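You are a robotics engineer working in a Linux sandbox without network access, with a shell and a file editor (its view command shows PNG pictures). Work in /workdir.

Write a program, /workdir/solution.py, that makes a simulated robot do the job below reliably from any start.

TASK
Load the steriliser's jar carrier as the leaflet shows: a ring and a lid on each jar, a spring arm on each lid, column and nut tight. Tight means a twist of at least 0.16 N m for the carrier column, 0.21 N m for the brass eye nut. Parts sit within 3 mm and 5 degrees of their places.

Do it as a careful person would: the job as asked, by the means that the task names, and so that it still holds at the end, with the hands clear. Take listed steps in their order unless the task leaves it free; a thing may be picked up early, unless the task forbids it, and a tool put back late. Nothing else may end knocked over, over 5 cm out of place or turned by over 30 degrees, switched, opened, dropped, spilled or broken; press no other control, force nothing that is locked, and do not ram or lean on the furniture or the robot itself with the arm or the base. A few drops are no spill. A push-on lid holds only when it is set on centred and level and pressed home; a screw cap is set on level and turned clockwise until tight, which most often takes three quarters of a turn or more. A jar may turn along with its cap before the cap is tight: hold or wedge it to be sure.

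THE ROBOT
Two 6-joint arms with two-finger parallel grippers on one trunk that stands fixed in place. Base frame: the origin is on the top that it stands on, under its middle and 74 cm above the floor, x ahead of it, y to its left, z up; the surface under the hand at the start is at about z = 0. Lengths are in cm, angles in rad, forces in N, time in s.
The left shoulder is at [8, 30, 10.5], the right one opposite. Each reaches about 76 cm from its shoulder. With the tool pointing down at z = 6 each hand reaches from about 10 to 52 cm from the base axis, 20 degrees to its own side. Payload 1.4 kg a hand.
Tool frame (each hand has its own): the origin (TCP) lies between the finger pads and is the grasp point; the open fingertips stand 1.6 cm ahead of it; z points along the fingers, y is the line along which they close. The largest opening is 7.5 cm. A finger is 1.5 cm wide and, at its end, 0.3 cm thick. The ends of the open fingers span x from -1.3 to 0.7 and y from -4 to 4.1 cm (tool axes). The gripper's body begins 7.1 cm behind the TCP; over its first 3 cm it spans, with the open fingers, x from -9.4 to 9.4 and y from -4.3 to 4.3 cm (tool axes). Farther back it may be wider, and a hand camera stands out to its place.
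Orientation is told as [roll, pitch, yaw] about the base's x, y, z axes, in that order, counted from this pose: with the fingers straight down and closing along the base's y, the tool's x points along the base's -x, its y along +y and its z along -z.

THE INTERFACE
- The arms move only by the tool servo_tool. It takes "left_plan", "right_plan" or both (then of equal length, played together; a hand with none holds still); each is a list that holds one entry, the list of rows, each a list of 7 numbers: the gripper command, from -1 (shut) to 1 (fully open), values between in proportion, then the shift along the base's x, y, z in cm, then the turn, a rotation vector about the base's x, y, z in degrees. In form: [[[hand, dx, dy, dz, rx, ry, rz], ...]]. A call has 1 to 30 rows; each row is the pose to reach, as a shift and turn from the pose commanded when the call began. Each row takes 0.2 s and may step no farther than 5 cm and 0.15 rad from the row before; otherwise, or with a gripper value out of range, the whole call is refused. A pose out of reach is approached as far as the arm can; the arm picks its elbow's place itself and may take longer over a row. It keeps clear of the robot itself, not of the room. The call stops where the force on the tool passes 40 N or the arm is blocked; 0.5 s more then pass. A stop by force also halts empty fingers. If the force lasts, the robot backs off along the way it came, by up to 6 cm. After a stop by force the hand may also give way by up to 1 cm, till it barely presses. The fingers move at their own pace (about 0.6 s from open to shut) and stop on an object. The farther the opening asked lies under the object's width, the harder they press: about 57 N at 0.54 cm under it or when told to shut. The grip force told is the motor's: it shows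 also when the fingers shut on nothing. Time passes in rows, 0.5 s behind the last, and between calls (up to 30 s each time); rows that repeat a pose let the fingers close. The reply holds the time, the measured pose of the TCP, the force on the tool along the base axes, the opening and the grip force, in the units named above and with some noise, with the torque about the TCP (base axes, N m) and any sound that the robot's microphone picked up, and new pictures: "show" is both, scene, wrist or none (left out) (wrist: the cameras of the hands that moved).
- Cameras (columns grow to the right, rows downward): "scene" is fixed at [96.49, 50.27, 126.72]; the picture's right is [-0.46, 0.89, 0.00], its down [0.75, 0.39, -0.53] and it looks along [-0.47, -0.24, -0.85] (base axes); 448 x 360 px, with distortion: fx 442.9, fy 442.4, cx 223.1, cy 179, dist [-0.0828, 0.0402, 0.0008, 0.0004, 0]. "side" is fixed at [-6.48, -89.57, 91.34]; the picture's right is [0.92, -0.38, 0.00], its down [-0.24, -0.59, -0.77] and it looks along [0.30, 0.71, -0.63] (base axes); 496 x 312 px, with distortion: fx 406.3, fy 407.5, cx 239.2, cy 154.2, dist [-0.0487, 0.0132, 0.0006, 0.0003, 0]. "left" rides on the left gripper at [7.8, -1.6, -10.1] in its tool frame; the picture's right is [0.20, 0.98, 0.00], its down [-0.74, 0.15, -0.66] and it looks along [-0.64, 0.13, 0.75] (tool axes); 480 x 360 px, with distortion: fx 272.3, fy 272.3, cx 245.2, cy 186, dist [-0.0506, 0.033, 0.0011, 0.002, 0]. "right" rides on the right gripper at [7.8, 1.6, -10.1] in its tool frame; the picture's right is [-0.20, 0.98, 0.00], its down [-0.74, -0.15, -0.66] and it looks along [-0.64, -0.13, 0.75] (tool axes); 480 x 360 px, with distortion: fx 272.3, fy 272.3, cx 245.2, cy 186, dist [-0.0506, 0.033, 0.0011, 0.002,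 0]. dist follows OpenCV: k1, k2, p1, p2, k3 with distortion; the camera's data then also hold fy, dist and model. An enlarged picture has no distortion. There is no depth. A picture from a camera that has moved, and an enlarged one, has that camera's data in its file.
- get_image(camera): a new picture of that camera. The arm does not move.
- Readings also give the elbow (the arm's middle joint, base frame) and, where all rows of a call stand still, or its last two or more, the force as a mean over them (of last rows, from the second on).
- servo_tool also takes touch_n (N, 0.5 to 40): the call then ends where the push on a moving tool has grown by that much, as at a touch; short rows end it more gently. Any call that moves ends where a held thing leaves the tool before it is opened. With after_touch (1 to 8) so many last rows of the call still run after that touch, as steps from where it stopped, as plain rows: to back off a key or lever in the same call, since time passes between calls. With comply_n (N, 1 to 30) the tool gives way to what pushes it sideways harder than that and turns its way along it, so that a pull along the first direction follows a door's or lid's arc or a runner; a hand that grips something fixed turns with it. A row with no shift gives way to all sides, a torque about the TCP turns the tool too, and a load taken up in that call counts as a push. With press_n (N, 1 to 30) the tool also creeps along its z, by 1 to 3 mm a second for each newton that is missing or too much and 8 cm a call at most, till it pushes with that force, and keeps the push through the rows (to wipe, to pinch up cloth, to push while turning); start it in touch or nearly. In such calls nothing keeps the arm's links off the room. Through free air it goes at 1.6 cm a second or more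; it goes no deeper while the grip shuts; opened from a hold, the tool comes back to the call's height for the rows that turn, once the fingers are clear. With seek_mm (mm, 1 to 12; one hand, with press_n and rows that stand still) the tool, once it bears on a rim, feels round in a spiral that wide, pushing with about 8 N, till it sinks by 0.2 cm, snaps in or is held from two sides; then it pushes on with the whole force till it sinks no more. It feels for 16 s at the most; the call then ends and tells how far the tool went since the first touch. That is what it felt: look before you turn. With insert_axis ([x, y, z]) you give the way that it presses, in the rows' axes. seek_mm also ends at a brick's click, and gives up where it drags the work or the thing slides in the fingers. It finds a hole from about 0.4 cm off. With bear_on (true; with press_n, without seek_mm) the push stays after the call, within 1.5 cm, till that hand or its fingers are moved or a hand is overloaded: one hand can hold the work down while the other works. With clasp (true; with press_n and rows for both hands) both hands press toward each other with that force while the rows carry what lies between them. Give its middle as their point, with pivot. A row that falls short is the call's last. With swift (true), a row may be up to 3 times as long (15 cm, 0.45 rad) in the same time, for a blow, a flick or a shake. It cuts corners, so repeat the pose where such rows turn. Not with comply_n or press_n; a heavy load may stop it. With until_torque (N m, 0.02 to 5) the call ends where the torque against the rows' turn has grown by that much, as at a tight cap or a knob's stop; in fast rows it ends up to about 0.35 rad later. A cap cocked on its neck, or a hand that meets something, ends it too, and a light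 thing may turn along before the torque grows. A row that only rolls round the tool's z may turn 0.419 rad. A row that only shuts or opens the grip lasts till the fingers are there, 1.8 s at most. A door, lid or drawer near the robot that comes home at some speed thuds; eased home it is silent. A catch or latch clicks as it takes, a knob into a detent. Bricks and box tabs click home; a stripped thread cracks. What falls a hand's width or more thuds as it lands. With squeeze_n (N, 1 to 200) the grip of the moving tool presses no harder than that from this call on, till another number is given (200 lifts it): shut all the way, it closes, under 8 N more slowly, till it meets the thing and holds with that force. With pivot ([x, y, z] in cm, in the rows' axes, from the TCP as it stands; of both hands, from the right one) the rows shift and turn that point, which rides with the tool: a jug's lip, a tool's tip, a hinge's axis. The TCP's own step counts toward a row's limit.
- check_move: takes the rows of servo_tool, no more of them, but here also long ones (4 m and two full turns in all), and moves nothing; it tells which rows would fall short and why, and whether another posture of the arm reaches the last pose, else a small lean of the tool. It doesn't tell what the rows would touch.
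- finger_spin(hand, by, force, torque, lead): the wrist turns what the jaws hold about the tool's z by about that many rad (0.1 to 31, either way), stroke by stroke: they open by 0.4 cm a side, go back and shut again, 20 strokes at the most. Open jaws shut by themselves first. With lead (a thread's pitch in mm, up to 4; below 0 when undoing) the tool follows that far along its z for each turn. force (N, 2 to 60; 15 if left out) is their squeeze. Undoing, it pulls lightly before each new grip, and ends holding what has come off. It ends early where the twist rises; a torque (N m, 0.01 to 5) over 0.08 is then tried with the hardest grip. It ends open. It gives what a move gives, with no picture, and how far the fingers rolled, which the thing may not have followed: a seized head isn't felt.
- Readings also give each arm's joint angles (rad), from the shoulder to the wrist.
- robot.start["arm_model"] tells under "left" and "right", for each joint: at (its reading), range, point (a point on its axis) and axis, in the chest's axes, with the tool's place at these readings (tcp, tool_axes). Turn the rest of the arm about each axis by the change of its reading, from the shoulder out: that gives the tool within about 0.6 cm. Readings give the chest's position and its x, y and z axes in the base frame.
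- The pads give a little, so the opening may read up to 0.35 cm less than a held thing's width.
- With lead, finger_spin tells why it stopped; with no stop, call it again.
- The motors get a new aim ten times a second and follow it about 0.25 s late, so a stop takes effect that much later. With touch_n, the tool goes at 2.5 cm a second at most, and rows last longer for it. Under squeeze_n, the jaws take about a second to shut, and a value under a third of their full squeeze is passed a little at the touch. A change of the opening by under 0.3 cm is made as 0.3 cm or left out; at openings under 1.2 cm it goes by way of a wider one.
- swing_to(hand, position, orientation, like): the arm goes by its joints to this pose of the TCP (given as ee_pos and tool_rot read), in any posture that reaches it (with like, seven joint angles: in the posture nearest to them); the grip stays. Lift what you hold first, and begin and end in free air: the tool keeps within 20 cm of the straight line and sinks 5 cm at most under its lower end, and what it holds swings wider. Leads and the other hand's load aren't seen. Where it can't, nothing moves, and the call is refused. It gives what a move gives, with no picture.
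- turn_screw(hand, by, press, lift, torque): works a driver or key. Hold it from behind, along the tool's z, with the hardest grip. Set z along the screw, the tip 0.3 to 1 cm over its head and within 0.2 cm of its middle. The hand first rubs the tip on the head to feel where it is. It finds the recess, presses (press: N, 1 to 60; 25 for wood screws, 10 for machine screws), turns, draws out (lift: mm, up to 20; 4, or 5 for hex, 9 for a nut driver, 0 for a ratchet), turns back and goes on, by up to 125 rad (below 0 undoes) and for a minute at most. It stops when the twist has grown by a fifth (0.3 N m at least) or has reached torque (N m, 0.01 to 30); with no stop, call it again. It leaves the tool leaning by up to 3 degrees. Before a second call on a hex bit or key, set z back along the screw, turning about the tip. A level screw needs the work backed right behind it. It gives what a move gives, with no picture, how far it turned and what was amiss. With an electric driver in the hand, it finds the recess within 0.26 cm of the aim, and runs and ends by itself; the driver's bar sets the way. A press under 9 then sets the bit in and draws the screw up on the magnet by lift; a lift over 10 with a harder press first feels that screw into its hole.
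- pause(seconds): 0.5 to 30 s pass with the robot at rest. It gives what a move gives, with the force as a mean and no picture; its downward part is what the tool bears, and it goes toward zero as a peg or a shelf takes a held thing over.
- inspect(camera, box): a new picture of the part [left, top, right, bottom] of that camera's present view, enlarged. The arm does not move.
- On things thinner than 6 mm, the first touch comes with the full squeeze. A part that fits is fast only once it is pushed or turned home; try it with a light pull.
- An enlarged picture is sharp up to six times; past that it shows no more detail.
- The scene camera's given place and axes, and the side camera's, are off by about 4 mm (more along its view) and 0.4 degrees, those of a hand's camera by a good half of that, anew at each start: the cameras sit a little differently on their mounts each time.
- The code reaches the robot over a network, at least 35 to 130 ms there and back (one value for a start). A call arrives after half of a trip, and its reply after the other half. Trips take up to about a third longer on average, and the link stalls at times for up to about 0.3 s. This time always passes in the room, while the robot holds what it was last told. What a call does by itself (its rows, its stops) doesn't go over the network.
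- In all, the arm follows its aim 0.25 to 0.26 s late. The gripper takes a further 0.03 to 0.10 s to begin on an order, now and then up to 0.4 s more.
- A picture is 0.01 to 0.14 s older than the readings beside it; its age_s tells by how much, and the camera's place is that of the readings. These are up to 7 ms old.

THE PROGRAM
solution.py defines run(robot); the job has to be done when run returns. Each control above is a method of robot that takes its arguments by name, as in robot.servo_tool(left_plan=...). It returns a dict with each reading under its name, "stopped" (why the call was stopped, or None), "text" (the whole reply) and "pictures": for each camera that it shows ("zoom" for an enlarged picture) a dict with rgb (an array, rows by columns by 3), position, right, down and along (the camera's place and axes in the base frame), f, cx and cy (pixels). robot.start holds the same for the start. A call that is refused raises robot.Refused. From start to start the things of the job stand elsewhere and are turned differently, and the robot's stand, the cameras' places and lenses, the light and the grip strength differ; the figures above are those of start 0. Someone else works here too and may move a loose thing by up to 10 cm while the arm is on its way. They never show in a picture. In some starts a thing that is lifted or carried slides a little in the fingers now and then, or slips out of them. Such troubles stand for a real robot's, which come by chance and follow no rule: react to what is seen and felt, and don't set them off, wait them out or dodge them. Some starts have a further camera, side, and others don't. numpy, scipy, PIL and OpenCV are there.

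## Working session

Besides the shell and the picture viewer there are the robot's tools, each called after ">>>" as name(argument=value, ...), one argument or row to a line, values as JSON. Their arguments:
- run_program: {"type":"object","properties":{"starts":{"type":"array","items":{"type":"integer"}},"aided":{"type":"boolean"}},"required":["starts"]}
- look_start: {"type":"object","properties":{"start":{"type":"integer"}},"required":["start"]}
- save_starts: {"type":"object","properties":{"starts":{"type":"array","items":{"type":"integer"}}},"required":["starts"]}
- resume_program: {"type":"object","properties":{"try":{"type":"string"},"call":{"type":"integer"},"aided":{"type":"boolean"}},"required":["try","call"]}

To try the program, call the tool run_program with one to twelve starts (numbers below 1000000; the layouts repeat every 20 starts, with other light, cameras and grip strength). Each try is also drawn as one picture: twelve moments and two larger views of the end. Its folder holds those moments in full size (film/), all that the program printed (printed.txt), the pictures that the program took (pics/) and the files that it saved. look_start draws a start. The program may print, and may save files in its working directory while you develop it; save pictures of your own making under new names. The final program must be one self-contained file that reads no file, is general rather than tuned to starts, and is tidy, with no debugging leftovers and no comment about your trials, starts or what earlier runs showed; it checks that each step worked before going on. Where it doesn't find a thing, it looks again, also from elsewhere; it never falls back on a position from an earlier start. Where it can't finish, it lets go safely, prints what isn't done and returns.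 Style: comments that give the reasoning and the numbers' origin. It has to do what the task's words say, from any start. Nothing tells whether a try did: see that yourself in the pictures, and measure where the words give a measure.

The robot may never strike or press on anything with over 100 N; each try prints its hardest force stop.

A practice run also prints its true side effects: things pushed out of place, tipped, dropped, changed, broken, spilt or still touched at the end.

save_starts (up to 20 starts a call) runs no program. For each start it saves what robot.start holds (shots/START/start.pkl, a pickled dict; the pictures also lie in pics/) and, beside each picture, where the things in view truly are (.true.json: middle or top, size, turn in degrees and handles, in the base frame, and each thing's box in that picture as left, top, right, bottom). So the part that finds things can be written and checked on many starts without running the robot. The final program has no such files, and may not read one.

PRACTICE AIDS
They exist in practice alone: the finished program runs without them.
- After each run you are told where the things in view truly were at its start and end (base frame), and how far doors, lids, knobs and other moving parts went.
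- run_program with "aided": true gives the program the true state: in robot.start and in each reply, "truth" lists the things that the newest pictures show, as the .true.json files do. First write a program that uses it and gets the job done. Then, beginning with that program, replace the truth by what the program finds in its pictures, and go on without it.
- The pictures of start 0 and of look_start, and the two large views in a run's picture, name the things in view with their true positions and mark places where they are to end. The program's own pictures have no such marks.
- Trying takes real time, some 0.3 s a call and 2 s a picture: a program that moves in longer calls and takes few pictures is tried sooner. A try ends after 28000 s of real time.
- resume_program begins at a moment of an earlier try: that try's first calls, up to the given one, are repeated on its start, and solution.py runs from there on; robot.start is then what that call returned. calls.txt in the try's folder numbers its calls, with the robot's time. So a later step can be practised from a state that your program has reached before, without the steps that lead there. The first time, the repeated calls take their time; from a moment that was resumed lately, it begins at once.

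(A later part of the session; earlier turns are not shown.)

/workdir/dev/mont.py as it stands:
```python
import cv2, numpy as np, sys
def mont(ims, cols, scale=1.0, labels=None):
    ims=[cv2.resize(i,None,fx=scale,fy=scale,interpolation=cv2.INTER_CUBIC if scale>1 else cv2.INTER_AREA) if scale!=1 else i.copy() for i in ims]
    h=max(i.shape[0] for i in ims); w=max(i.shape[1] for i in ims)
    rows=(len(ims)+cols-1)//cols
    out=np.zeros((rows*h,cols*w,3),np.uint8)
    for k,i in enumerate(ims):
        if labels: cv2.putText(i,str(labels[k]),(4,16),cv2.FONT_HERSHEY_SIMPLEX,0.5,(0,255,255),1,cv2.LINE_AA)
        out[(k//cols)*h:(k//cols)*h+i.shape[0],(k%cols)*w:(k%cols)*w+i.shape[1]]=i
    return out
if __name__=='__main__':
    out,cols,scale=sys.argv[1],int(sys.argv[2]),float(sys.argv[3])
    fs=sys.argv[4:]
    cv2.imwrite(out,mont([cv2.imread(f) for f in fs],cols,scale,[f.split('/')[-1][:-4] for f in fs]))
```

```bash
cd /workdir; cat src/f_fit.py src/g_room.py
```

```text
# ---------------------------------------------------------------- fitting a part's edges to pictures

FINE = 0.2, 0.15, 0.1, 0.06  # how far (cm) edges are sought, round by round, from a pose that is nearly right


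def showing(kind, table, pose, view):
    """The samples of a part's shape that show in a view: whether the ground lies beyond them,
    their places, their pixels, the outward normals there, and how long they look (0 to 1)."""
    ray = place(inverse(pose), view.pose[:3, 3]) - table[:, :3]
    first, second = np.sum(table[:, 6:9] * ray, 1) > 0, np.sum(table[:, 9:12] * ray, 1) > 0
    # Where each line of sight enters and leaves the part's solid core, counted from the sample toward the camera.
    radius, *ends = kind.core
    square, mixed = np.sum(ray[:, :2] ** 2, 1), np.sum(ray[:, :2] * table[:, :2], 1)
    half = np.sqrt(np.maximum(mixed ** 2 - square * (np.sum(table[:, :2] ** 2, 1) - radius ** 2), 0))
    low, high = np.sort((ends - table[:, 2:3]) / ray[:, 2:], 1).T
    enters, leaves = np.maximum((-mixed - half) / square, low), np.minimum((half - mixed) / square, high)
    index = np.nonzero(((first != second) | (first & second & (table[:, 12] > 0))) & (leaves <= np.maximum(enters, 0)))[0]
    table, tinted = moved(table[index], pose), (index < len(kind.outline)) & (leaves <= enters)[index]
    pixels = view.pixels(table[:, :3])
    across = cross(table[:, 3:6], unit(view.pose[:3, 3] - table[:, :3]))
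    across *= np.where(np.sum(across * (table[:, 6:9] + table[:, 9:12]), 1) < 0, -1, 1)[:, None]
    normals = unit((across @ view.pose[:3, :3])[:, :2])
    free = view.sees(pixels) if len(index) else []
    return tinted[free, None], table[free, :3], pixels[free], normals[free], norm(across[free])


def contrast(view, pixels, normals, blur, tint, tinted):
    """How well the picture has an edge across these places, from 0 to 1; 0.5 for a step of 12 %.

    The tinted ones must have more of the tint inside; for the others any change of colour counts."""
    if blur not in view.slopes:
        level = cv2.GaussianBlur(np.log(view.rgb.astype(np.float32) + 20), (0, 0), blur)
        view.slopes[blur] = [cv2.Sobel(level, cv2.CV_32F, *way, scale=blur / 3.2) for way in ((1, 0), (0, 1))]
    right, down = (view.sample(slope, pixels) for slope in view.slopes[blur])
    across = right * normals[..., :1] + down * normals[..., 1:]
    along = down * normals[..., :1] - right * normals[..., 1:]
    # Shadows and gloss change the brightness but hardly the hue, which therefore counts double.
    change = lambda slope: norm(2 * slope - 1.4 * slope.mean(-1, keepdims=True))
    step = np.where(tinted, -across @ tint - 0.7 * np.abs(along @ tint), change(across) - 0.7 * change(along))
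    step = np.maximum(step, 0) * view.sees(pixels)
    return step / (step + 0.12)


def fit_edges(kind, pose, views, doubt, reaches=(0.6, 0.4, 0.25, 0.15, 0.1, 0.06)):
    """Pull a part's pose onto the edges in the views; gives the pose and how well they agree (0 to 1).

    doubt tells how far it may be from the first pose: cm along and rad about x, y and z, through
    its middle. For a turn about its own axis the last of these holds, however it lies."""
    middle, anchor = frame(Z * kind.height / 2), pose
    axes = np.kron(np.eye(2), pose[:3, :3])
    firmness = axes.T / np.square(doubt) @ axes
    firmness[5, :] = firmness[:, 5] = np.eye(6)[5] / doubt[5] ** 2
    for reach in reaches:
        rows, misses, weights, score = [], [], [], np.zeros(2)
        centred = pose @ middle
        # Details lie close to each other and would be mistaken from afar.
        table = kind.outline if reach > 0.2 and len(kind.outline) else np.r_[kind.outline, kind.details]
        for view in views:
            tinted, points, pixels, normals, lengths = showing(kind, table, pose, view)
            if len(points) < 8:
                continue
            scale = view.focal[0] / norm(centred[:3, 3] - view.pose[:3, 3])  # pixels per cm
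            span = max(reach * scale, 2.5)
            offsets = np.linspace(-span, span, 21)
            places = pixels[:, None] + offsets[:, None] * normals[:, None]
            strength = contrast(view, places, normals[:, None], 1.2 if span < 12 else 2.0, kind.tint, tinted)
            peak = np.zeros_like(strength, bool)
            peak[:, 1:-1] = (strength[:, 1:-1] >= strength[:, :-2]) & (strength[:, 1:-1] > strength[:, 2:])
            rated = strength * peak * np.exp(-(offsets / span) ** 2)
            at = np.clip(rated.argmax(1), 1, 19)
            before, top, after = (strength[np.arange(len(at)), at + i] for i in (-1, 0, 1))
            found = offsets[at] + np.clip((after - before) / np.maximum(4 * top - 2 * before - 2 * after, 1e-6),
                                          -0.5, 0.5) * span / 10
            base = view.pixels(points)
            steps = [centred @ nudged(np.eye(4), step) @ inverse(centred) for step in 1e-4 * np.eye(6)]
            rows.append(np.stack([np.sum((view.pixels(place(step, points)) - base) * normals, 1)
                                  for step in steps], 1) / 1e-4 / scale)
            misses.append(found / scale)
            weights.append(lengths * (top * (rated.max(1) > 0)) ** 2)
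            score += [lengths @ strength[:, 10], lengths.sum()]
        if not rows:
            return pose, 0.0
        rows, misses, weights = np.concatenate(rows), np.concatenate(misses), np.concatenate(weights)
        back = inverse(centred) @ anchor @ middle
        back = np.r_[back[:3, 3], rotvec(back)]
        step, noise = np.zeros(6), 0.02 + 0.4 * reach
        for tolerance in (reach, 0.6 * reach, 0.35 * reach, 0.25 * reach):
            trust = weights / (1 + ((misses - rows @ step) / tolerance) ** 2) ** 2 / noise ** 2
            step = np.linalg.solve((rows.T * trust) @ rows + firmness, (rows.T * trust) @ misses + firmness @ back)
        pose = nudged(centred, step) @ inverse(middle)
        # Nothing lies deeper in the table than the calibration's error at arm's length.
        pose = shifted(pose, Z * max(-0.3 - kind(pose).bottom, 0))
    return pose, score[0] / score[1]


def agreement(kind, pose, view, blur=1.2):
    """How well a part's edges, at this pose as it is, agree with a view (0 to 1)."""
    tinted, _, pixels, normals, lengths = showing(kind, np.r_[kind.outline, kind.details], pose, view)
    if len(pixels) < 8:
        return 0.0
    return np.average(contrast(view, pixels[:, None], normals[:, None], blur, kind.tint, tinted)[:, 0], weights=lengths)


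def follow_plate(view, guess, reach, load=()):
    """The plate's pose from a calibrated view of what lies within this reach of a guess, however much is on it.

    The holes give it but for whole steps of their grid; its rim settles these, where the load doesn't hide it."""
    guess = along(guess, Z, flat(guess[:3, 3]))
    pixels = find_holes(view, guess[:3, 3], Plate.radius + reach)
    if len(pixels) < 10:
        return None
    for part in load:
        view.hide(place(part.pose, part.hull))
    spots = place(inverse(guess), view.at_height(pixels, PLATE_TOP))[:, :2] @ [1, 1j] / PITCH
    angles = np.arange(-45, 45, 0.25) * DEG
    cells = np.exp(-1j * angles)[:, None] * spots
    cells = np.stack([cells.real, cells.imag], -1)
    phases = np.exp(2j * np.pi * cells).sum(1)
    best = np.argmax(np.abs(phases).sum(1) - 3 * np.abs(angles))
    shift = np.angle(phases[best]) / (2 * np.pi)
    cells = cells[best] - shift
    on_grid = norm(cells - cells.round()) < 0.2
    if on_grid.sum() < 10:
        return None
    pixels, cells, found = pixels[on_grid], cells[on_grid].round(), []
    for middle in itertools.product(range(-10, 11), repeat=2):
        inside = np.abs(norm(cells - middle) * PITCH - 5.5) < 3.5
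        if inside.sum() >= max(10, 0.75 * len(cells)):
            pose = guess @ frame(rotation=rot(Z * angles[best])) @ frame([*(shift + middle) * PITCH, 0])
            # Most likely it has stayed where it was.
            found.append((agreement(Plate, pose, view, 2.0) - 0.05 * any(middle), pose, middle, inside))
    if not found:
        return None
    _, pose, middle, inside = max(found, key=lambda each: each[0])
    holes = np.c_[(cells - middle) * PITCH, np.full(len(cells), PLATE_TOP)]
    camera, misfit = fit_camera(view, holes[inside], pixels[inside], inverse(pose) @ view.pose, (0.3, 0.005))
    pose = view.pose @ inverse(camera)
    return pose if misfit < 3 and agreement(Plate, pose, view) > Plate.sure else None


# ---------------------------------------------------------------- getting about

MAT_TOP = 0.8
TALLEST = 8.5  # a jar that stands askew on a mat


class Ground:
    """The table from above, in cells of 0.5 cm: the mats, tall things (leaflet, cloth), and clear ground."""
    step = 0.5
    points = np.stack(np.broadcast_arrays(np.arange(-10, 72, step)[:, None], np.arange(-50, 88, step), 0.0), -1)

    def __init__(self, mats, tall, clear):
        self.to_mat, self.to_tall, self.to_clear = map(self.distances, (mats, tall, clear))

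    def distances(self, region):
        """For each cell the distance to a region, counted below zero inside it."""
        outside = lambda mask: np.minimum(cv2.distanceTransform(mask.astype(np.uint8), cv2.DIST_L2, 5), 200)
        return self.step * (outside(~region) - outside(region))

    def at(self, field, points):
        cells = ((points[..., :2] - self.points[0, 0, :2]) / self.step).round().astype(int)
        cells = np.clip(cells, 0, np.array(field.shape) - 1)
        return field[cells[..., 0], cells[..., 1]]

    def height(self, points):
        return MAT_TOP * (self.at(self.to_mat, points) < 0)

    def distance(self, points):
        beside, above = self.at(self.to_mat, points), points[..., 2] - MAT_TOP
        to_mat = np.hypot(np.maximum(beside, 0), np.maximum(above, 0)) + np.minimum(np.maximum(beside, above), 0)
        return np.minimum(points[..., 2], to_mat)


class Room:
    """What is known to stand on the table, and ways for the arms that keep clear of it."""

    def __init__(self, arms):
        self.arms, self.parts = arms, []
        self.ground = None
        self.unknown = TALLEST  # while a part is missing from the map, anything this high may stand anywhere
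        self.daring = 0.0  # how much closer to its own foot than usual a hand may be planned

    def knows(self, part, others=()):
        """Whether a part that was made out in pictures is one that is on the map already."""
        return any(isinstance(other, type(part)) and norm(part.bulk - other.bulk) < 2.5 + 2 * isinstance(part, Jar)
                   for other in (*self.parts, *others))

    def clearance(self, arm, poses, balls, skip=None, arms=True):
        """For each pose of an arm's tool, the least gap between these balls and anything else."""
        points = place_all(poses, balls[:, :3])
        # The robot's own guard stops a hand about 6 cm from the pole's axis, 6.7 from its foot's, 12 from the other's,
        # and 5.3 from the middle line of a foot plate, as check_move tells.
        gaps = [norm(points[..., :2]) - 6, points[..., 2] - self.unknown]
        if self.ground is not None:
            # Tall things are mapped with all that they hide, so they are shunned but forbid nothing.
            to_tall = self.ground.at(self.ground.to_tall, points) - balls[:, 3]
            gaps += [self.ground.distance(points), np.maximum(to_tall, 0.9 + 0.06 * np.maximum(to_tall, -9)) + balls[:, 3]]
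        low, high = points.min((0, 1)), points.max((0, 1))
        gaps += [part.distance(points) for part in self.parts
                 if part is not skip and norm(part.middle - np.clip(part.middle, low, high)) < part.radius + 10]
        for other in self.arms:
            local = points - other.foot
            gaps += [norm(local - Z * np.clip(local[..., 2:], 0, 11)) - (6.7 - self.daring if other is arm else 12),
                     norm(local - Y * np.clip(local[..., 1:2], -8, 8) - 2 * Z) - 5.3 + self.daring]
            if arms and other is not arm:
                pose, joints, _ = other.true_chain(other.q)
                line = np.r_[joints[1:], [pose[:3, 3]]]
                gaps.append(cKDTree(np.linspace(line[:-1], line[1:], 5).reshape(-1, 3)).query(points)[0] - 12)
        return (np.min(gaps, 0) - balls[:, 3]).min(1)

    def awkwardness(self, arm, tools, part, width, rise=2.5, slack=0.0):
        """What speaks against taking or leaving a part at each of these tool poses; infinite if it can't be done.

        The slack (cm) eases the limits at a high cost, so that a plan is not given up for the scatter of one more look."""
        leeway = np.min([arm.leeway(drawn_back(tools, *way)) for way in ((0, 0), (3, 0.5), (0, rise))], 0)
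        costs, reached = np.full(len(tools), np.inf), leeway > 0.06 - min(slack / 10, 0.025)
        if reached.any():
            balls, tools = hand_balls(width), tools[reached]
            tips = balls[:, 2] > -1  # these are meant to come close to the ground
            hand = np.minimum(*(self.clearance(arm, drawn_back(tools, back), balls[~tips], part, False) for back in (0, 3)))
            fingers = self.clearance(arm, tools, balls[tips], part, False)
            cost = (np.maximum(2 - hand, 0) ** 2 + 2 * np.maximum(0.8 - fingers, 0) ** 2
                    + 4 * np.maximum(0.35 - leeway[reached], 0))
            lack = np.max([0.3 - hand, -0.25 - fingers, 0 * hand], 0)
            costs[reached] = np.where(lack <= slack, cost + 10 * lack, np.inf)
        return costs

    @staticmethod
    def escapes(arm, q):
        """Postures that lead away from one: back along the fingers, and up, leaning outward as far as it takes."""
        pose = arm.true_chain(q)[0]
        outward = flat(pose[:3, 3] - arm.foot)
        leans = [rot(cross(unit(outward), Z) * lean * DEG) @ pose[:3, :3] for lean in (0, 8, 16, 25, 35, -10, -20)]
        choices = [[drawn_back(pose, back)] for back in (3, 7)]
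        for height, reach in itertools.product((0, 10, 14, 18, 22), {norm(outward), np.clip(norm(outward), 24, 33)}):
            position = arm.foot + reach * unit(outward) + Z * max(height, pose[2, 3] + 2.5)
            if height == 0 or height > pose[2, 3] + 4:
                choices.append([frame(position, lean) for lean in leans])
        found = []
        for poses in map(np.array, choices):
            found += [arm.solve(goal, q) for goal in poses[arm.leeway(poses) > 0.04][:1]]
        return [q for q in found if q is not None]

    def route(self, arm, goal):
        """Joint angles along a short way to a posture, with 2 cm to everything if that can be; None if there is none."""
        nodes = np.array([arm.q, goal, *self.escapes(arm, arm.q), *self.escapes(arm, goal)])
        ends = np.array([arm.true_chain(q)[0] for q in nodes[:2]])
        end_gaps = self.clearance(arm, ends, arm.balls, arm.held)
        # About how far (cm) the hand moves; the last term keeps the number of corners down.
        costs = norm((nodes[:, None] - nodes) * [36, 30, 24, 15, 12, 12]) + 1
        checked = {}
        while True:
            lengths, toward = dijkstra(costs, indices=1, return_predecessors=True)
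            if np.isinf(lengths[0]):
                return None
            legs = [(0, toward[0])]
            while legs[-1][1] != 1:
                legs.append((legs[-1][1], toward[legs[-1][1]]))
            if all(leg in checked for leg in legs):
                return [q for leg in legs for q in checked[leg]]
            for a, b in set(legs) - set(checked):
                path = np.linspace(nodes[a], nodes[b], int(costs[a, b] / 2.5) + 2)
                poses = np.array([arm.true_chain(q)[0] for q in path])
                gaps = self.clearance(arm, poses, arm.balls, arm.held)
                # Next to either end the way needs no more room than that end has.
                near = np.min(end_gaps + 0.3 * norm(poses[:, None, :3, 3] - ends[:, :3, 3]), 1)
                checked[a, b], checked[b, a] = path[1:], path[-2::-1]
                costs[a, b] = costs[b, a] = (np.inf if np.any(gaps < np.minimum(0.3, near - 0.4)) else
                                             costs[a, b] + 25 * np.maximum(np.minimum(2, near) - gaps, 0).sum())

    def travel(self, arm, goal):
        """Go to these joint angles; tells whether there was a way."""
        for _ in range(3):
            path = self.route(arm, goal)
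            if path is None:
                return False
            arm.follow(path)
            if np.abs(arm.q - goal).max() < 0.12:
                return True
        return False
```

```bash
cd /workdir; cat src/b_arm.py; cat dev/hook.py dev/trace.py dev/lg.sh; cat dev/t23.py dev/t24.py
```

```text
# ---------------------------------------------------------------- the arms

OPENING = 7.5
EMPTY = 0.25  # under this opening the fingers hold nothing: the thinnest part is 0.7, and the pads give 0.35
JOINTS = [0, 1, 3, 4, 5, 6]  # the third of the seven readings belongs to no joint
WRIST = np.array([-4.4, 0, -16.7])  # where the last two axes cross, in the tool's axes, by the arm's model
# How far (rad) a joint stays behind its aim through friction, measured by stepping each one.
FRICTION = np.array([11, 16, 17, 20, 21, 15]) / 1000
SCATTER = 0.0025  # by this much it changes from one move to the next
STIFFNESS = np.array([80, 80, 80, 10, 10, 10]) * 100  # N cm per rad, from the joints' lag against a push
# What the readings don't know of: the joints' zeros, how far the middle four sag for each cm of
# the hand's lever, a tilt of the foot, a shift of the wrist and one of the foot. The usual values
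# and their spread come from calibrating on many pictures of the plate.
USUAL_ERRORS = np.r_[0, 0.01, [0] * 4, 0, 5e-5, 7e-4, 8e-4, 0, -0.01, [0] * 6]
ERROR_SPREAD = np.r_[0.02, 0.015, 0.02, [0.04] * 3, 5e-5, 1.5e-4, 3e-4, 3e-4, 0.012, 0.012, [0.08] * 3, 0.7, 0.7, 0.25]
# Corners of one finger in the tool's axes, y counted from its inner face, measured in pictures
# that one hand took of the other: a straight edge on the camera's side, a wide fin on the other.
FINGER = np.array([[0.7, -0.05, 1.6], [0.7, 0.4, 1.6], [-0.8, -0.05, 1.6], [-0.8, 0.4, 1.6], [0.7, 2.5, -5.2],
                   [0.7, 2.5, -7.5], [0.7, 0.0, -7.5], [-9.5, -0.05, -5.7], [-9.5, 2.5, -7.5]])
# The hand behind the fingers as balls (x, y, z, radius) in the tool's axes: its body, the camera
# of either hand with its bracket, and the wrist's motors.
HAND = np.array([[x, y, -8.2, 1.6] for x in (-7.8, -4.4, -0.9) for y in (-2.8, 0, 2.8)]
                + [[7.8, -1.6, -10.3, 1.9], [7.8, 1.6, -10.3, 1.9], [3.5, 0, -11, 1.8]]
                + [[-4.4, 0, -12, 3.3], [-4.4, 0, -16.7, 3.8], [-8.4, 0, -16.7, 3.8]])
# One finger likewise, y counted from its inner face, in rows from the tip to the root of the fin.
FINGER_BALLS = np.array([[x, radius, z, radius] for z, fin, radius, count in
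                         ((1.4, -0.5, 0.2, 2), (0.5, -1.2, 0.3, 3), (-0.6, -2.0, 0.4, 3), (-2.0, -3.0, 0.55, 4),
                          (-3.6, -4.3, 0.8, 4), (-5.2, -6.4, 1.05, 4), (-6.8, -8.4, 1.25, 4))
                         for x in np.linspace(fin, 0.7 - radius, count)])


def hand_balls(width):
    one = FINGER_BALLS + [0, min(width, OPENING) / 2, 0, 0]
    return np.r_[HAND, one, one * [1, -1, 1, 1]]


class Arm:
    """One arm: its kinematics, corrected by calibration, and moves that allow for joint friction."""

    def __init__(self, robot, side):
        self.robot, self.side = robot, side
        model, chest = robot.start["arm_model"][side], np.array(robot.start["chest position"])
        self.zero = np.array(model["at"])[JOINTS]
        self.limits = np.array(model["range"])[JOINTS].T
        self.points = np.array(model["point"])[JOINTS] + chest
        self.axes = unit(np.array(model["axis"])[JOINTS])
        self.tool = frame(model["tcp"] + chest, Rotation.from_matrix(np.transpose(model["tool_axes"])).as_matrix())
        self.foot = flat(self.points[0])
        self.errors = USUAL_ERRORS
        self.mount = np.eye(4)  # where the camera truly sits, seen from where it is said to sit
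        self.grey = np.zeros(3)  # the hues with which it shows the plate's bare steel
        self.grip = 1.0
        self.held, self.hold = None, None  # the part in the fingers, and its pose in the tool's axes
        self.q = self.zero
        self.read(robot.start)
        self.slack, self.way = FRICTION.copy(), np.zeros(6)  # each joint's friction, and how it last turned
        self.spread = np.tile(np.diag([0.0, 0.003 ** 2]), (6, 1, 1))
        self.forget_aim()
        self.lens = self.mounted(View(robot.start["pictures"][side]))
        self.eye = self.lens.on_tool

    # -- kinematics

    def chain(self, q):
        """The tool's pose as the motors read it, with a point and the direction of each joint's axis."""
        rotation, origin, points, axes = np.eye(3), np.zeros(3), np.empty((6, 3)), np.empty((6, 3))
        for i in range(6):
            points[i], axes[i] = rotation @ self.points[i] + origin, rotation @ self.axes[i]
            rotation = rotation @ rot(self.axes[i] * (q[i] - self.zero[i]))
            origin = points[i] - rotation @ self.points[i]
        return frame(origin, rotation) @ self.tool, points, axes

    def true_chain(self, q, errors=None):
        errors = self.errors if errors is None else errors
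        pose, points, axes = self.chain(q + errors[:6])
        sweeps = cross(axes, pose[:3, 3] - points)
        sag = np.r_[0, errors[6:10], 0] * cross(axes, points - place(pose, -10 * Z))[:, 2]
        tilt = np.r_[errors[10:12], 0]
        wrist = np.c_[axes[4], cross(axes[5], axes[4]), axes[5]]
        shift = sag @ sweeps + cross(tilt, pose[:3, 3] - self.foot) + wrist @ errors[12:15] + errors[15:]
        return frame(pose[:3, 3] + shift, rot(sag @ axes + tilt) @ pose[:3, :3]), points, axes

    @property
    def pose(self):
        return self.true_chain(self.q)[0]

    @property
    def tip(self):
        return self.pose[:3, 3]

    @property
    def balls(self):
        """The hand with what it holds."""
        load = place(self.hold, self.held.shell[::5]) if self.held else np.empty((0, 3))
        return np.r_[hand_balls(self.width), np.c_[load, np.full(len(load), 0.2)]]

    def solve(self, goal, seed=None, chain=None, margin=0.035):
        """Joint angles for a pose, kept a friction band off the joints' ends; None if out of reach."""
        chain, q = chain or self.true_chain, self.q if seed is None else seed
        last = np.inf
        for step in range(40):
            pose, points, axes = chain(q)
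            miss = np.r_[goal[:3, 3] - pose[:3, 3], 20 * rotvec(goal[:3, :3] @ pose[:3, :3].T)]
            if norm(miss) < 0.003 and (step or np.all(np.abs(q - self.limits.mean(0))
                                                      < np.ptp(self.limits, axis=0) / 2 - margin)):
                return q
            if step > 5 and norm(miss) > 0.98 * last:
                break
            last = norm(miss)
            jacobian = np.r_[cross(axes, pose[:3, 3] - points).T, 20 * axes.T]
            change = np.linalg.solve(jacobian.T @ jacobian + 0.05 * np.eye(6), jacobian.T @ miss)
            q = np.clip(q + change / max(1, np.abs(change).max() / 0.6),
                        self.limits[0] + margin, self.limits[1] - margin)
        return None

    def postures(self, tools):
        """Joint angles for many poses at once, with the elbow up; in closed form, so good to a degree or two."""
        square = np.array([0, 0, 1, 1, 1, 0]) * np.pi / 2  # here every joint's axis lies along one of the base's
        pose, points, axes = self.chain(square)
        in_plane = lambda point: point[0] - self.foot[0] + 1j * point[2]
        shoulder, elbow, forearm, crossing = map(in_plane, (*points[1:4], place(pose, WRIST)))
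        upper, lower = elbow - shoulder, forearm - elbow
        wrists = tools[:, :3, :3] @ WRIST + tools[:, :3, 3] - self.foot
        direction = bearing(wrists.T)
        turn = Rotation.from_rotvec(np.outer(-direction, Z)).as_matrix() @ tools[:, :3, :3] @ pose[:3, :3].T
        pitch = np.arctan2(turn[:, 0, 2], turn[:, 2, 2])
        span = norm(wrists[:, :2]) + 1j * wrists[:, 2] + (forearm - crossing) * np.exp(-1j * pitch) - shoulder
        cosine = (np.abs(span) ** 2 - abs(upper) ** 2 - abs(lower) ** 2) / (2 * abs(upper) * abs(lower))
        bend = np.angle(lower / upper) + np.arccos(np.clip(cosine, -1, 1))
        lift = np.angle((upper + lower * np.exp(-1j * bend)) / span)
        turns = np.c_[direction, lift, bend, pitch - lift - bend,
                      -np.arcsin(np.clip(turn[:, 1, 2], -1, 1)), np.arctan2(turn[:, 1, 0], turn[:, 1, 1])]
        return square - self.errors[:6] + turns * np.sum(axes * [Z, Y, Y, Y, X, Z], 1).round()

    def leeway(self, tools):
        """For each pose, how far (rad) the joints stay from their ends; the elbow is to stay bent by 0.25."""
        q = self.postures(tools)
        return np.minimum(q - self.limits[0] - [0, 0, 0.25, 0, 0, 0], self.limits[1] - q).min(1)

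    def posture(self, goal):
        return self.solve(goal, np.clip(self.postures(goal[None])[0], *self.limits))

    def leaning(self, position, lean=0.0, roll=0.0):
        """The tool at a position, leaning away from the shoulder and rolled about its own axis."""
        outward = rot(Z * bearing(position - self.foot))
        return frame(position, outward @ rot(-Y * lean) @ rot(Z * roll) @ DOWN)

    # -- readings

    def read(self, reply):
        reading = lambda name: np.array(reply[f"{self.side}_{name}"])
        self.told = frame(reading("ee_pos"), Rotation.from_euler("xyz", reading("tool_rot")).as_matrix() @ DOWN)
        angles = reading("joint angles")[JOINTS]
        exact = self.solve(self.told, angles, self.chain, -0.1)  # the pose is told more finely than the angles
        self.q = angles if exact is None else exact
        self.width, self.force = float(reading("width")), reading("wrist_force")
        self.torque = reading("ft_torque")
        self.reply = reply
        return reply

    def forget_aim(self):
        """After a call that steers by itself, the aim is only known to lie near the joints."""
        self.aim = self.q.copy()
        self.spread[:, 0, :], self.spread[:, :, 0] = 0, 0
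        self.spread[:, 0, 0] = FRICTION ** 2

    def learn_friction(self, before, last_aim, way):
        """Kalman update of the middle and the half width of each joint's friction band."""
        drift = 0.001 + 0.01 * min(np.abs(self.q - before).max(), 0.4)
        for j in range(6):
            miss = last_aim[j] - self.slack[j] * way[j] - self.q[j]
            # A miss beyond the friction's own scatter comes from a load, which shifts the whole band.
            self.spread[j] += np.diag([drift ** 2 + max(miss ** 2 - (2 * SCATTER) ** 2, 0), (0.4 * drift) ** 2])
            moved = (self.q[j] - before[j]) * way[j] > 0.002
            if abs(way[j]) == 1 and (moved or miss * way[j] > 0):
                row = np.array([1.0, way[j]])
                gain = self.spread[j] @ row / (row @ self.spread[j] @ row + SCATTER ** 2)
                self.aim[j] -= gain[0] * miss
                self.slack[j] = np.clip(self.slack[j] + gain[1] * miss, 0.5 * FRICTION[j], 1.6 * FRICTION[j])
                self.spread[j] -= np.outer(gain, row @ self.spread[j])
        self.aim = np.clip(self.aim, self.q - self.slack, self.q + self.slack)

    # -- moves

    def send(self, aims, **options):
        """Command these joint aims, one a row, with rows put between where a step would be too long."""
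        poses, last = [], self.aim
        for aim in aims:
            aim = np.clip(aim, self.limits[0] + 0.004, self.limits[1] - 0.004)
            a, b = self.chain(last)[0], self.chain(aim)[0]
            count = int(max(norm(b[:3, 3] - a[:3, 3]) / 4.5, norm(rotvec(b @ inverse(a))) / 0.135)) + 1
            poses += [last + (aim - last) * (i + 1) / count for i in range(count)]
            last = aim
        for batch in np.array_split(np.array(poses), (len(poses) + 29) // 30):
            start = self.chain(self.aim)[0]
            rows = [[self.grip, *(pose[:3, 3] - start[:3, 3]), *rotvec(pose @ inverse(start)) / DEG]
                    for pose in (self.chain(aim)[0] for aim in batch)]
            self.read(self.robot.servo_tool(**{self.side + "_plan": [np.array(rows).tolist()]}, **options))
            self.aim = batch[-1].copy()
            if self.reply["stopped"]:
                self.forget_aim()
            if self.held and ("left the tool" in str(self.reply["stopped"]) or self.width < EMPTY):
                raise Lost(self.let_go())
            if self.reply["stopped"]:
                return False
        return True

    def bias(self, q, push=0.0):
        """How far the aims must lead the joints to bear the held part and to push it down (N) as well."""
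        pose, points, axes = self.chain(q)
        middle = place(pose @ self.hold, Z * self.held.height / 2) if self.held else pose[:3, 3]
        return cross(axes, middle - points)[:, 2] * ((self.held.weight if self.held else 0) - push) / STIFFNESS

    def follow(self, path, free=True, push=(0, 0), **options):
        """Move through these joint angles, each aim leading its joint by the friction band.

        The last row puts the aim back in the middle of the band, where the joint stays at rest.
        With free=False the tool may be held up by something, so the end says nothing about friction.
        push is the downward force at the start and the end of the way."""
        before, last, way, aims = self.q, self.q, np.zeros(6), []
        for q, force in zip(path, np.linspace(*push, len(path) + 1)[1:]):
            way = np.clip(way + (q - last) / 0.0007, -1, 1)
            bias = self.bias(q, force)
            aims.append(q + bias + self.slack * way)
            last = q
        self.way = np.where(way == 0, self.way, way)
        if not self.send(aims + [aims[-1]] * 2 + [last + bias], **options):
            return False
        if np.abs(self.q - last).max() > 0.12:  # the robot ended the call early
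            self.forget_aim()
            return False
        if free:
            self.aim -= bias
            self.learn_friction(before, aims[-1] - bias, way)
            self.aim += bias
        return True

    def straight(self, goals, step=1.5, start=None, seed=None):
        """Joint angles along straight lines through the poses; None if a part is out of reach."""
        path, last = [self.q if seed is None else seed], self.pose if start is None else start
        for goal in goals:
            length = max(norm(goal[:3, 3] - last[:3, 3]), 20 * norm(rotvec(goal @ inverse(last))))
            count = int(length / step) + 1
            for i in range(count):
                q = self.solve(blend(last, goal, (i + 1) / count), path[-1], margin=0.012)
                if q is None:
                    return None
                path.append(q)
            last = goal
        return path[1:]

    def line(self, *goals, step=1.5, **options):
        path = self.straight(goals, step)
        if path is None:
            raise Failed(f"the {self.side} arm cannot reach along its way")
        return self.follow(path, **options)

    def miss(self, goal, point, twist):
        """The error of a point that rides with the tool, and what each joint does to it.

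        Height counts half, a radian of tilt as 4 cm and one about the vertical as `twist` cm."""
        weights = np.array([1, 1, 0.5, 4, 4, twist])
        pose, points, axes = self.true_chain(self.q)
        return (weights * np.r_[place(goal, point) - place(pose, point), rotvec(goal @ inverse(pose))],
                weights[:, None] * np.r_[cross(axes, place(pose, point) - points).T, axes.T])

    def edge_to(self, goal, point=np.zeros(3), twist=1.0, **options):
        """One small move toward a pose. Each joint that moves adds its scatter, twice that if it
        turns back, so only those move that help."""
        miss, jacobian = self.miss(goal, point, twist)
        choices = []
        for used in itertools.product((0, 1), repeat=6):
            part = jacobian * used
            change = np.linalg.solve(part.T @ part + 0.3 * np.eye(6), part.T @ miss)
            scatter = SCATTER * np.where(change * self.way < 0, 2, 1)
            beyond = np.any(np.abs(self.q + change - self.limits.mean(0)) > np.ptp(self.limits, axis=0) / 2 - 0.01)
            choices.append((np.sum((part @ change - miss) ** 2) + np.sum((part * scatter) ** 2) + beyond, change))
        change = min(choices[1:], key=lambda choice: choice[0])[1]
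        steps = int(np.abs(change).max() / 0.02) + 1
        return self.follow([self.q + change * (i + 1) / steps for i in range(steps)], **options)

    def settle(self, goal, point=np.zeros(3), twist=1.0, within=0.1, tries=4, **options):
        for _ in range(tries):
            if norm(self.miss(goal, point, twist)[0]) > within:
                self.edge_to(goal, point, twist, **options)

    def let_go(self):
        """Count the held part as standing where the hand now has it."""
        part, self.held = self.held, None
        part.pose = self.pose @ self.hold
        return part

    def open_to(self, width, rows=1, **options):
        self.grip = float(np.clip(2 * width / OPENING - 1, -1, 1))
        self.send([self.aim] * rows, **options)

    # -- the hand's camera

    def camera(self, tool):
        return tool @ self.eye @ self.mount

    def look(self, points=None):
        """The hand camera's view, at its calibrated pose; enlarged round the points, if any are given."""
        if points is None:
            picture = self.robot.get_image(camera=self.side)["pictures"][self.side]
        else:
            pixels = self.lens.pixels(points, self.camera(self.pose))
            low, high = pixels.min(0), pixels.max(0)
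            size = self.lens.size * np.clip(np.max((high - low) / self.lens.size), 1 / 6, 1)
            corner = np.clip((low + high - size) / 2, 0, self.lens.size - size)
            box = [int(round(v)) for v in (*corner, *(corner + size))]
            picture = self.robot.inspect(camera=self.side, box=box)["pictures"]["zoom"]
        return self.mounted(View(picture))

    def mounted(self, view):
        """Put a view just taken at its calibrated pose, and mark what the hand hides in it."""
        view.q, view.on_tool, view.grey = self.q, inverse(self.told) @ view.pose, self.grey
        view.pose = self.pose @ view.on_tool @ self.mount
        body = np.array(list(itertools.product((0.7, -3), (-7, 7), (-6.5, -8.5))))
        fingers = [(FINGER + [0, self.width / 2, 0]) * [1, side, 1] for side in (1, -1)]
        for corners in (body, *fingers):
            view.hide(place(self.pose, corners))
        return view

    def sharpness(self, tool, points):
        """The pixels per cm with which the open hand's camera would show level ground at these points."""
        camera = self.camera(tool)
        sight = camera[:3, 3] - points
        shown = self.lens.sees(self.lens.pixels(points, camera)) & (sight @ camera[:3, 2] < 0)
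        return shown * self.lens.focal[0] / norm(sight) * np.sqrt(np.maximum(unit(sight)[:, 2], 0))


# ======================= dev only
import pickle, time, os, re
np.set_printoptions(precision=2, suppress=True, linewidth=220)
VIEWS=[0]; TRUTH=[None]; TAG=['']
_look=Arm.look
class _R:
    def __init__(s,robot): s.__dict__['r']=robot; s.__dict__['n']=0
    def __getattr__(s,k):
        f=getattr(s.r,k)
        if k in('start','Refused'): return f
        def g(**kw):
            r=f(**kw); s.__dict__['n']+=1
            if r.get('truth') is not None: TRUTH[0]=r['truth']
            if r.get('stopped'): log('   [%s stopped: %s]'%(k,r['stopped']))
            if k=='servo_tool' and re.search('short|reach|itself|clear|ound|thud|crack|click',r['text']): log('   [call %d text: %s]'%(s.n,' '.join(l for l in r['text'].split('\n') if not re.match('(left_|right_|clock|chest|truth)',l))[:400]))
            return r
        return g
def _look2(self,*a,**k):
    v=_look(self,*a,**k); VIEWS[0]+=1
    d={k:x for k,x in v.__dict__.items() if k in('focal','centre','pose','size','q','on_tool','tool','grey')}
    d.update(png=cv2.imencode('.png',v.rgb)[1],free=cv2.imencode('.png',v.free)[1],side=self.side,width=self.width,truth=TRUTH[0],tag=TAG[0],call=getattr(self.robot,'n',0),errors=self.errors,tool=self.pose,mount=self.mount,told=self.told)
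    pickle.dump(d,open('views_%03d.pkl'%VIEWS[0],'wb')); v.n=VIEWS[0]
    return v
Arm.look=_look2
def things(name,r=None): return [t for t in (r or TRUTH[0]) if name in t['name']]
def show(a,tag=''):
    T=a.pose; print(tag,'#%d'%a.robot.n,'t',a.reply.get('clock'),'tip',T[:3,3],'z',T[:3,2],'F',a.force,'T',a.torque,'w',a.width,'gf',a.reply[a.side+'_finger_force'])
def snap(robot,name,P,w=14,cam='scene'):
    v=View(robot.start['pictures'][cam]); u=v.pixels(np.array(P,float)); s=w*v.focal[0]/norm(v.pose[:3,3]-P)
    s=max(s,v.size[0]/6); sz=np.array([s,s*v.size[1]/v.size[0]]); c=np.clip(u-sz/2,0,v.size-sz)
    r=robot.inspect(camera=cam,box=[int(x) for x in (*c,*(c+sz))]); cv2.imwrite(name+'.png',r['pictures']['zoom']['rgb'][:,:,::-1]); return r
def jgo(a,q,**k):
    n=int(np.abs(q-a.q).max()/0.1)+1
    return a.follow([a.q+(q-a.q)*(i+1)/n for i in range(n)],**k)

KNAMES={'base':Plate,'cherry':Jar,'jar ring':Ring,'jar lid':Lid,'spring':Spring,'column':Column,'nut':Nut}
def true_frame(job,T):
    """base frame -> calibrated frame, through the plate"""
    b=things('base',T)[0]; P=frame([*b['centre'][:2],0],rot(Z*b['yaw']*DEG))
    return same_way(job.plate.pose,P)@inverse(P)

def save(job,tag=''):
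    arms=(job.left,job.right); r=job.robot; keep=[(a.robot,a.reply) for a in arms]
    job.robot=None
    for a in arms: a.robot=None; a.reply={k:v for k,v in a.reply.items() if k!='pictures'}
    import io
    class P(pickle.Pickler):
        def persistent_id(s,o): return o.__name__ if isinstance(o,type) and globals().get(o.__name__) is o and o.__module__==Job.__module__ else None
    f=open('state_%04d.pkl'%r.n,'wb'); P(f).dump((job,r.start,r.n,TRUTH[0])); f.close()
    job.robot=r
    for a,(x,y) in zip(arms,keep): a.robot,a.reply=x,y
def load(robot,path):
    class U(pickle.Unpickler):
        def persistent_load(s,n): return globals()[n]
    job,start,n,TRUTH[0]=U(open(path,'rb')).load()
    robot.__dict__['start']=start; robot.__dict__['n']=n; job.robot=job.left.robot=job.right.robot=robot
    return job

LOGF=open('log.txt','a',buffering=1); JOB=[None]
def log(*a):
    r=JOB[0].robot if JOB[0] else None
    print('#%d v%d'%(r.n if r else 0,VIEWS[0]),*a,file=LOGF)
def traced(cls,name,before=None,after=None):
    f=getattr(cls,name)
    def g(s,*a,**k):
        x=before(s,*a,**k) if before else None
        try: r=f(s,*a,**k)
        except Failed as e:
            if not getattr(e,'logged',0): log('!!',name,type(e).__name__,e); e.logged=1
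            raise
        if after: after(s,x,r,*a,**k)
        return r
    setattr(cls,name,g)
def near_truth(job,part):
    if not TRUTH[0] or not hasattr(job,'W'): return ''
    c=[t for t in TRUTH[0] if type(part) in [k for n,k in KNAMES.items() if n in t['name']]]
    if not c: return ''
    t=min(c,key=lambda t:norm(place(job.W,np.array(t['centre']))-part.middle))
    return 'err %s true tilt %s'%(part.middle-place(job.W,np.array(t['centre'])),t.get('tilt'))
SC=[0]; _fe=fit_edges
def tilt(p): return between(p.axis,Z)/DEG
def obs_after(s,x,r,arm,part,*a):
    sc=agreement(type(part),part.pose,LAST[0])
    log('   see',part.name,'held' if part is arm.held else '',r,'%.2f'%sc,'moved',part.middle-x[0],'%.1fdeg'%(between(part.axis,x[1])/DEG),'tilt %.1f'%tilt(part),near_truth(s,part))
LAST=[None]; _l3=Arm.look
def _look3(s,*a,**k): LAST[0]=_l3(s,*a,**k); return LAST[0]
Arm.look=_look3
traced(Scout,'observe',lambda s,arm,part,*a:(part.middle,part.axis),obs_after)
traced(Scout,'observe_seat',None,lambda s,x,r,a,seat:seat.under and log('   under',seat.shift,'%.2f'%agreement(type(seat.under),shifted(seat.under.pose,seat.shift),LAST[0]),near_truth(s,type(seat.under)(shifted(seat.under.pose,seat.shift))) if type(seat.under) is not Stud else ''))
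GOAL=[None]
def open_after(s,x,r,width,*a,**k):
    if width==0: log('    shut w',s.width,'gf',s.reply[s.side+'_finger_force'],'miss',s.tip-GOAL[0][:3,3] if GOAL[0] is not None else '','F',x,s.force,'dt %.1f'%(s.reply['clock']-T0[0]))
T0=[0]
def open_before(s,*a,**k): T0[0]=s.reply['clock']; return s.force
traced(Arm,'open_to',open_before,open_after)
traced(Job,'nudge',lambda s,seat,p:log(' NUDGE',seat.off(p),p.axis))
traced(Scout,'observe_plate',lambda s,a:s.plate.pose,lambda s,x,r,a:log('   plate',r,s.plate.pose[:3,3]-x[:3,3],'%.1fdeg'%(rotvec(s.plate.pose@inverse(x))[2]/DEG),'%.2f'%agreement(Plate,s.plate.pose,LAST[0])))
traced(Scout,'confirm',lambda s,p,*v:p.middle,lambda s,x,r,p,*v:log('  confirm',p.name,r,'%.2f'%agreement(type(p),p.pose,LAST[0]),p.middle,'moved %.1f'%norm(p.middle-x),'tilt %.1f'%tilt(p),near_truth(s,p)))
traced(Scout,'calibrate_arm',None,lambda s,x,r,a,*k:log('calibrated',a.side,r is not None and r[:3,3]))
traced(Scout,'search',lambda s,p:log('SEARCH',p.name,p.middle))
traced(Scout,'survey',lambda s:log('SURVEY'))
traced(Job,'take',lambda s,a,p,g:log(' take',a.side,p.name,p.middle,'lean %.0f'%(between(-g[:3,2],Z)/DEG),'tool z',(p.pose@g)[:3,2]),lambda s,x,r,a,p,g:log('  took',a.held is not None,'w',a.width,a.held and a.hold[:3,3]-inverse(g)[:3,3]))
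traced(Job,'set_down',lambda s,a,g:log(' set down',a.held.name))
for n in('lower','hook'): traced(Job,n,lambda s,a,seat:log(' put',seat.kind.name),lambda s,x,r,a,seat:log('  lowered',r,place(a.pose,a.hold[:3,3])-seat.pose[:3,3],a.force))
_holds=Seat.holds
HL=[0]
def holds(s,p): HL[0]=(s.off(p),rotvec(p.pose@inverse(s.home(p.pose)))/DEG); return _holds(s,p)
Seat.holds=holds
def chk(s,x,r,seat,p): log(' check',p.name,seat.part is p,'off',*HL[0])
traced(Job,'check',None,chk)
TZ=[]
_rd=Job.run_down
def rd(arm,tools):
    TZ.clear(); r=_rd(arm,tools); log('  stroke',len(tools),r,np.array(TZ),[(t['yaw'],t['centre'][2]) for t in TRUTH[0] or [] if re.search('base|column|nut|spring',t['name'])]); return r
Job.run_down=staticmethod(rd)
traced(Job,'tighten',lambda *a:TZ.clear(),lambda s,x,r,a,p:log('  tighten',r,np.array(TZ),a.force,[(t['yaw'],t['centre'][2]) for t in TRUTH[0] or [] if re.search('base|column|nut|spring',t['name'])]))
traced(Arm,'line',None,lambda s,x,r,*a,**k:TZ.append(s.torque[2]))
def edge_after(s,x,r,goal,point=np.zeros(3),*a,**k):
    GOAL[0]=goal; log('      edge',((place(s.pose,point)-place(goal,point))*10).round(1),'z %.2f'%place(s.pose,point)[2],s.force)
traced(Arm,'edge_to',None,edge_after)
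_fill=Job.fill
def fill(s,seat):
    s.step=getattr(s,'step',0)+1; s.filled=getattr(s,'filled',[])
    if s.step<=len(s.filled): return s.filled[s.step-1]
    if s.step>LAST_STEP[0]: raise Failed('dev stop')
    save(s); log('FILL',s.step,seat.kind.name,'t=%s'%s.left.reply.get('clock')); r=_fill(s,seat); s.filled.append(r); return r
Job.fill=fill; LAST_STEP=[99]
def make(robot):
    job=JOB[0]=_Job(robot); job.robot=robot; return job
_Job=Job
def cal_after(s,x,r):
    if TRUTH[0] and things('base'): s.W=true_frame(s,TRUTH[0])
traced(Scout,'calibrate_arms',None,cal_after)
_run=run; _init=Scout.__init__
def init(s,robot): _init(s,robot); s.robot=robot; JOB[0]=s
Scout.__init__=init
def final(robot):
    r=robot.get_image(camera='scene')
    if JOB[0].plate is not None: snap(robot,'end',JOB[0].plate.middle+4*Z,26)
def run(robot):
    robot=_R(robot); TRUTH[0]=robot.start.get('truth'); _run(robot); final(robot)
def resume(robot,path):
    job=JOB[0]=load(robot,path); job.step=0; return job
# lg.sh run from-pattern n [edge]
f=$(ls -d /workdir/runs/$1*|tail -1)/log.txt
if [ -n "$4" ]; then cat $f; else grep -v "      edge" $f; fi | sed -n "/$2/,\$p" | head -${3:-40} | sed 's/left hand out of reach, approached as far as the arm can//; s/[a-z]* joints allow a turn about the tool.s z of: [^]]*]//; s/  */ /g; s/\[ /[/g; s/ \]/]/g; s/true tilt/tt/; s/\([^0-9]\)0\.\([0-9]\)/\1.\2/g' | cut -c1-170
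exec(open('/workdir/dev/ld.py').read()); exec(open('/workdir/dev/st.py').read())
CASES=[('051_start141',473,121),('051_start142',572,149),('051_start148',518,135),('051_start151',482,125),('041_start93',647,168)]
def case(run,call):
    S=sorted(glob.glob(rn(run)+'/state_*.pkl')); return state(run,max(j for j,f in enumerate(S) if int(f[-8:-4])<=call))
if __name__=='__main__' and len(sys.argv)>1 and sys.argv[1]=='show':
  ims=[]
  for run,call,n in CASES:
    job,T=case(run,call)
    for k in range(n+1,n+6):
        v=lv(run,k); c=v.pixels((job.plate.middle+3*Z)[None])[0]; s=v.focal[0]/norm(v.pose[:3,3]-job.plate.middle); z=260/(24*s)
        ims.append(cv2.warpAffine(bgr(v),np.array([[z,0,130-z*c[0]],[0,z,110-z*c[1]]]),(260,220),flags=cv2.INTER_CUBIC))
  cv2.imwrite('v/a.png',mont(ims,5,1.0,['']*25))
exec(open('/workdir/dev/t23.py').read())
import time
ims=[]
for run,call,n in CASES:
    job,T=case(run,call); vs=[lv(run,k) for k in range(n+1,n+6)]
    T=[t for v in vs for t in things('jar ring',v.truth or []) if 30<t['tilt']<150][0]; c=place(job.W,np.array(T['centre']))
    for v in vs:
        for p in job.room.parts:
            if isinstance(p,Ring) and (p in job.loaded or p.bottom<3): v.hide(place(p.pose,p.hull))
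    t=time.time(); g=leaning_ring(vs,job.plate); t=time.time()-t
    fits=identify(g,vs); p=Ring(fits[0][0])
    print(run,T['tilt'],g.middle-c,round(between(g.axis,Z)/DEG),'%.1fs'%t,'->',p.middle-c,round(between(p.axis,Z)/DEG),np.array([f[1] for f in fits]),np.array([agreement(Ring,p.pose,v) for v in vs]))
    ims+=[draw(v,Ring,p.pose,1) for v in vs]
cv2.imwrite('v/a.png',mont(ims,5,1.0,['']*25))
```

```bash
cd /workdir; cat dev/ld.py dev/st.py dev/sub.py; python3 dev/t24.py
```

```text
import glob,pickle,os,sys
sys.path.insert(0,'/workdir/dev')
for _f in sorted(glob.glob('/workdir/src/*.py')): exec(compile(open(_f).read(),_f,'exec'))
np.set_printoptions(precision=2, suppress=True, linewidth=220)
from mont import mont
def lv(run,n=None):
    f=run if n is None else '%s/views_%03d.pkl'%(rn(run),n)
    d=pickle.load(open(f,'rb')); v=View.__new__(View); v.__dict__.update(d)
    v.rgb=cv2.imdecode(d['png'],1); v.free=cv2.imdecode(d['free'],0); v.n=int(f[-7:-4]); v.file=f; return v
def rn(run):
    return run if '/' in run else sorted(glob.glob('/workdir/runs/%s*'%run))[-1]
def lvs(run): return [lv(f) for f in sorted(glob.glob(rn(run)+'/views_*.pkl'))]
class Fake:
    def __init__(s,i): s.start=pickle.load(open('/workdir/shots/%d/start.pkl'%(i%20),'rb'))
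def bgr(v,mask=True):
    im=v.rgb[:,:,::-1].copy()
    if mask: cv2.drawContours(im,cv2.findContours(v.free,cv2.RETR_LIST,cv2.CHAIN_APPROX_NONE)[0],-1,(255,0,255),1)
    return im
def things(name,tr): return [t for t in tr if name in t['name']]
_lv=lv
def lv(*a):
    v=_lv(*a); v.slopes={}; return v
KNAMES={'base':Plate,'cherry':Jar,'jar ring':Ring,'jar lid':Lid,'spring':Spring,'column':Column,'nut':Nut}
def kind_of(name): return [k for n,k in KNAMES.items() if n in name][0]
def draw(v,kind,pose,S=2,enh=False,crop=True,col=(0,255,255)):
    im=bgr(v,0)
    if enh:
        f=im.astype(np.float32); b=cv2.GaussianBlur(f,(0,0),15); im=np.clip(128+(cv2.GaussianBlur(f,(0,0),.7)-b)*3+(b-128)*.6,0,255).astype(np.uint8)
    u=v.pixels(place(pose,kind(pose).hull)); c=(u.min(0)+u.max(0))/2; w=(u.max(0)-u.min(0)).max()*1.15
    N=int(240*S); s=N/w; M=np.array([[s,0,N/2-s*c[0]],[0,s,N/2-s*c[1]]])
    im=cv2.warpAffine(im,M,(N,N),flags=cv2.INTER_CUBIC)
    sh=np.r_[kind.outline,kind.details]
    for p in showing(kind,sh,pose,v)[2]: cv2.circle(im,tuple((16*(M@np.r_[p,1])).round().astype(int)),int(10*S),col,-1,cv2.LINE_AA,4)
    return im
def groups(run):
    W=pickle.load(open(rn(run)+'/W.pkl','rb')); vs=[v for v in lvs(run) if v.tag not in('cal','survey')]; out=[]
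    for t in W['T']:
        c=place(W['W'],np.array(t['centre'])); g=[v for v in vs if v.tag==t['name']]
        g=[v for v in g if min((x for x in W['T'] if x['name']==t['name']),key=lambda x:norm(v.pixels(place(W['W'],np.array(x['centre'])))-v.size/2)) is t]
        if g: out.append((kind_of(t['name']),t,c,g))
    return out
class Dummy: pass
def state(run,k=-1):
    f=sorted(glob.glob(rn(run)+'/state_*.pkl'))[k]
    class U(pickle.Unpickler):
        def persistent_load(s,n): return globals().get(n,Dummy)
    job,start,n,T=U(open(f,'rb')).load(); job.start=start
    tr={}
    T=truth(int(rn(run).split('start')[-1])) if 0 else T
    return job,T
def true_frame(job,T):
    b=things('base',T)[0]; P=frame([*b['centre'][:2],0],rot(Z*b['yaw']*DEG))
    return same_way(job.plate.pose,P)@inverse(P)
def sub(f,a,b,n=1):
    f='/workdir/src/'+[x for x in __import__('os').listdir('/workdir/src') if x.startswith(f)][0]
    s=open(f).read(); assert s.count(a)>=1,(f,a); open(f,'w').write(s.replace(a,b) if n==0 else s.replace(a,b,n))
def between(f,a,b,new):
    f='/workdir/src/'+[x for x in __import__('os').listdir('/workdir/src') if x.startswith(f)][0]
    s=open(f).read(); i=s.index(a); j=s.index(b,i) if b else len(s); open(f,'w').write(s[:i]+new+s[j:])
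051_start141 115 [ 0.3  -0.12 -0.26] 62 1.0s -> [-0.03  0.06 -0.02] 64 [0.67 0.14] [0.47 0.7  0.46 0.5  0.8 ]
051_start142 90 [ 0.16 -0.35 -0.2 ] 86 1.0s -> [-0.03 -0.05 -0.01] 89 [0.54 0.36] [0.54 0.7  0.53 0.52 0.57]
051_start148 71 [ 0.09 -0.09 -0.07] 74 0.9s -> [-0.04 -0.   -0.1 ] 72 [0.54 0.47] [0.36 0.52 0.46 0.63 0.54]
051_start151 58 [-0.04 -0.13 -0.06] 62 1.0s -> [-0.24 -0.06  0.13] 57 [0.43 0.18] [0.48 0.52 0.28 0.58 0.7 ]
041_start93 86 [ 0.12 -0.34 -0.1 ] 86 0.9s -> [-0.04 -0.14 -0.09] 85 [0.57 0.1 ] [0.46 0.62 0.42 0.66 0.5 ]
```

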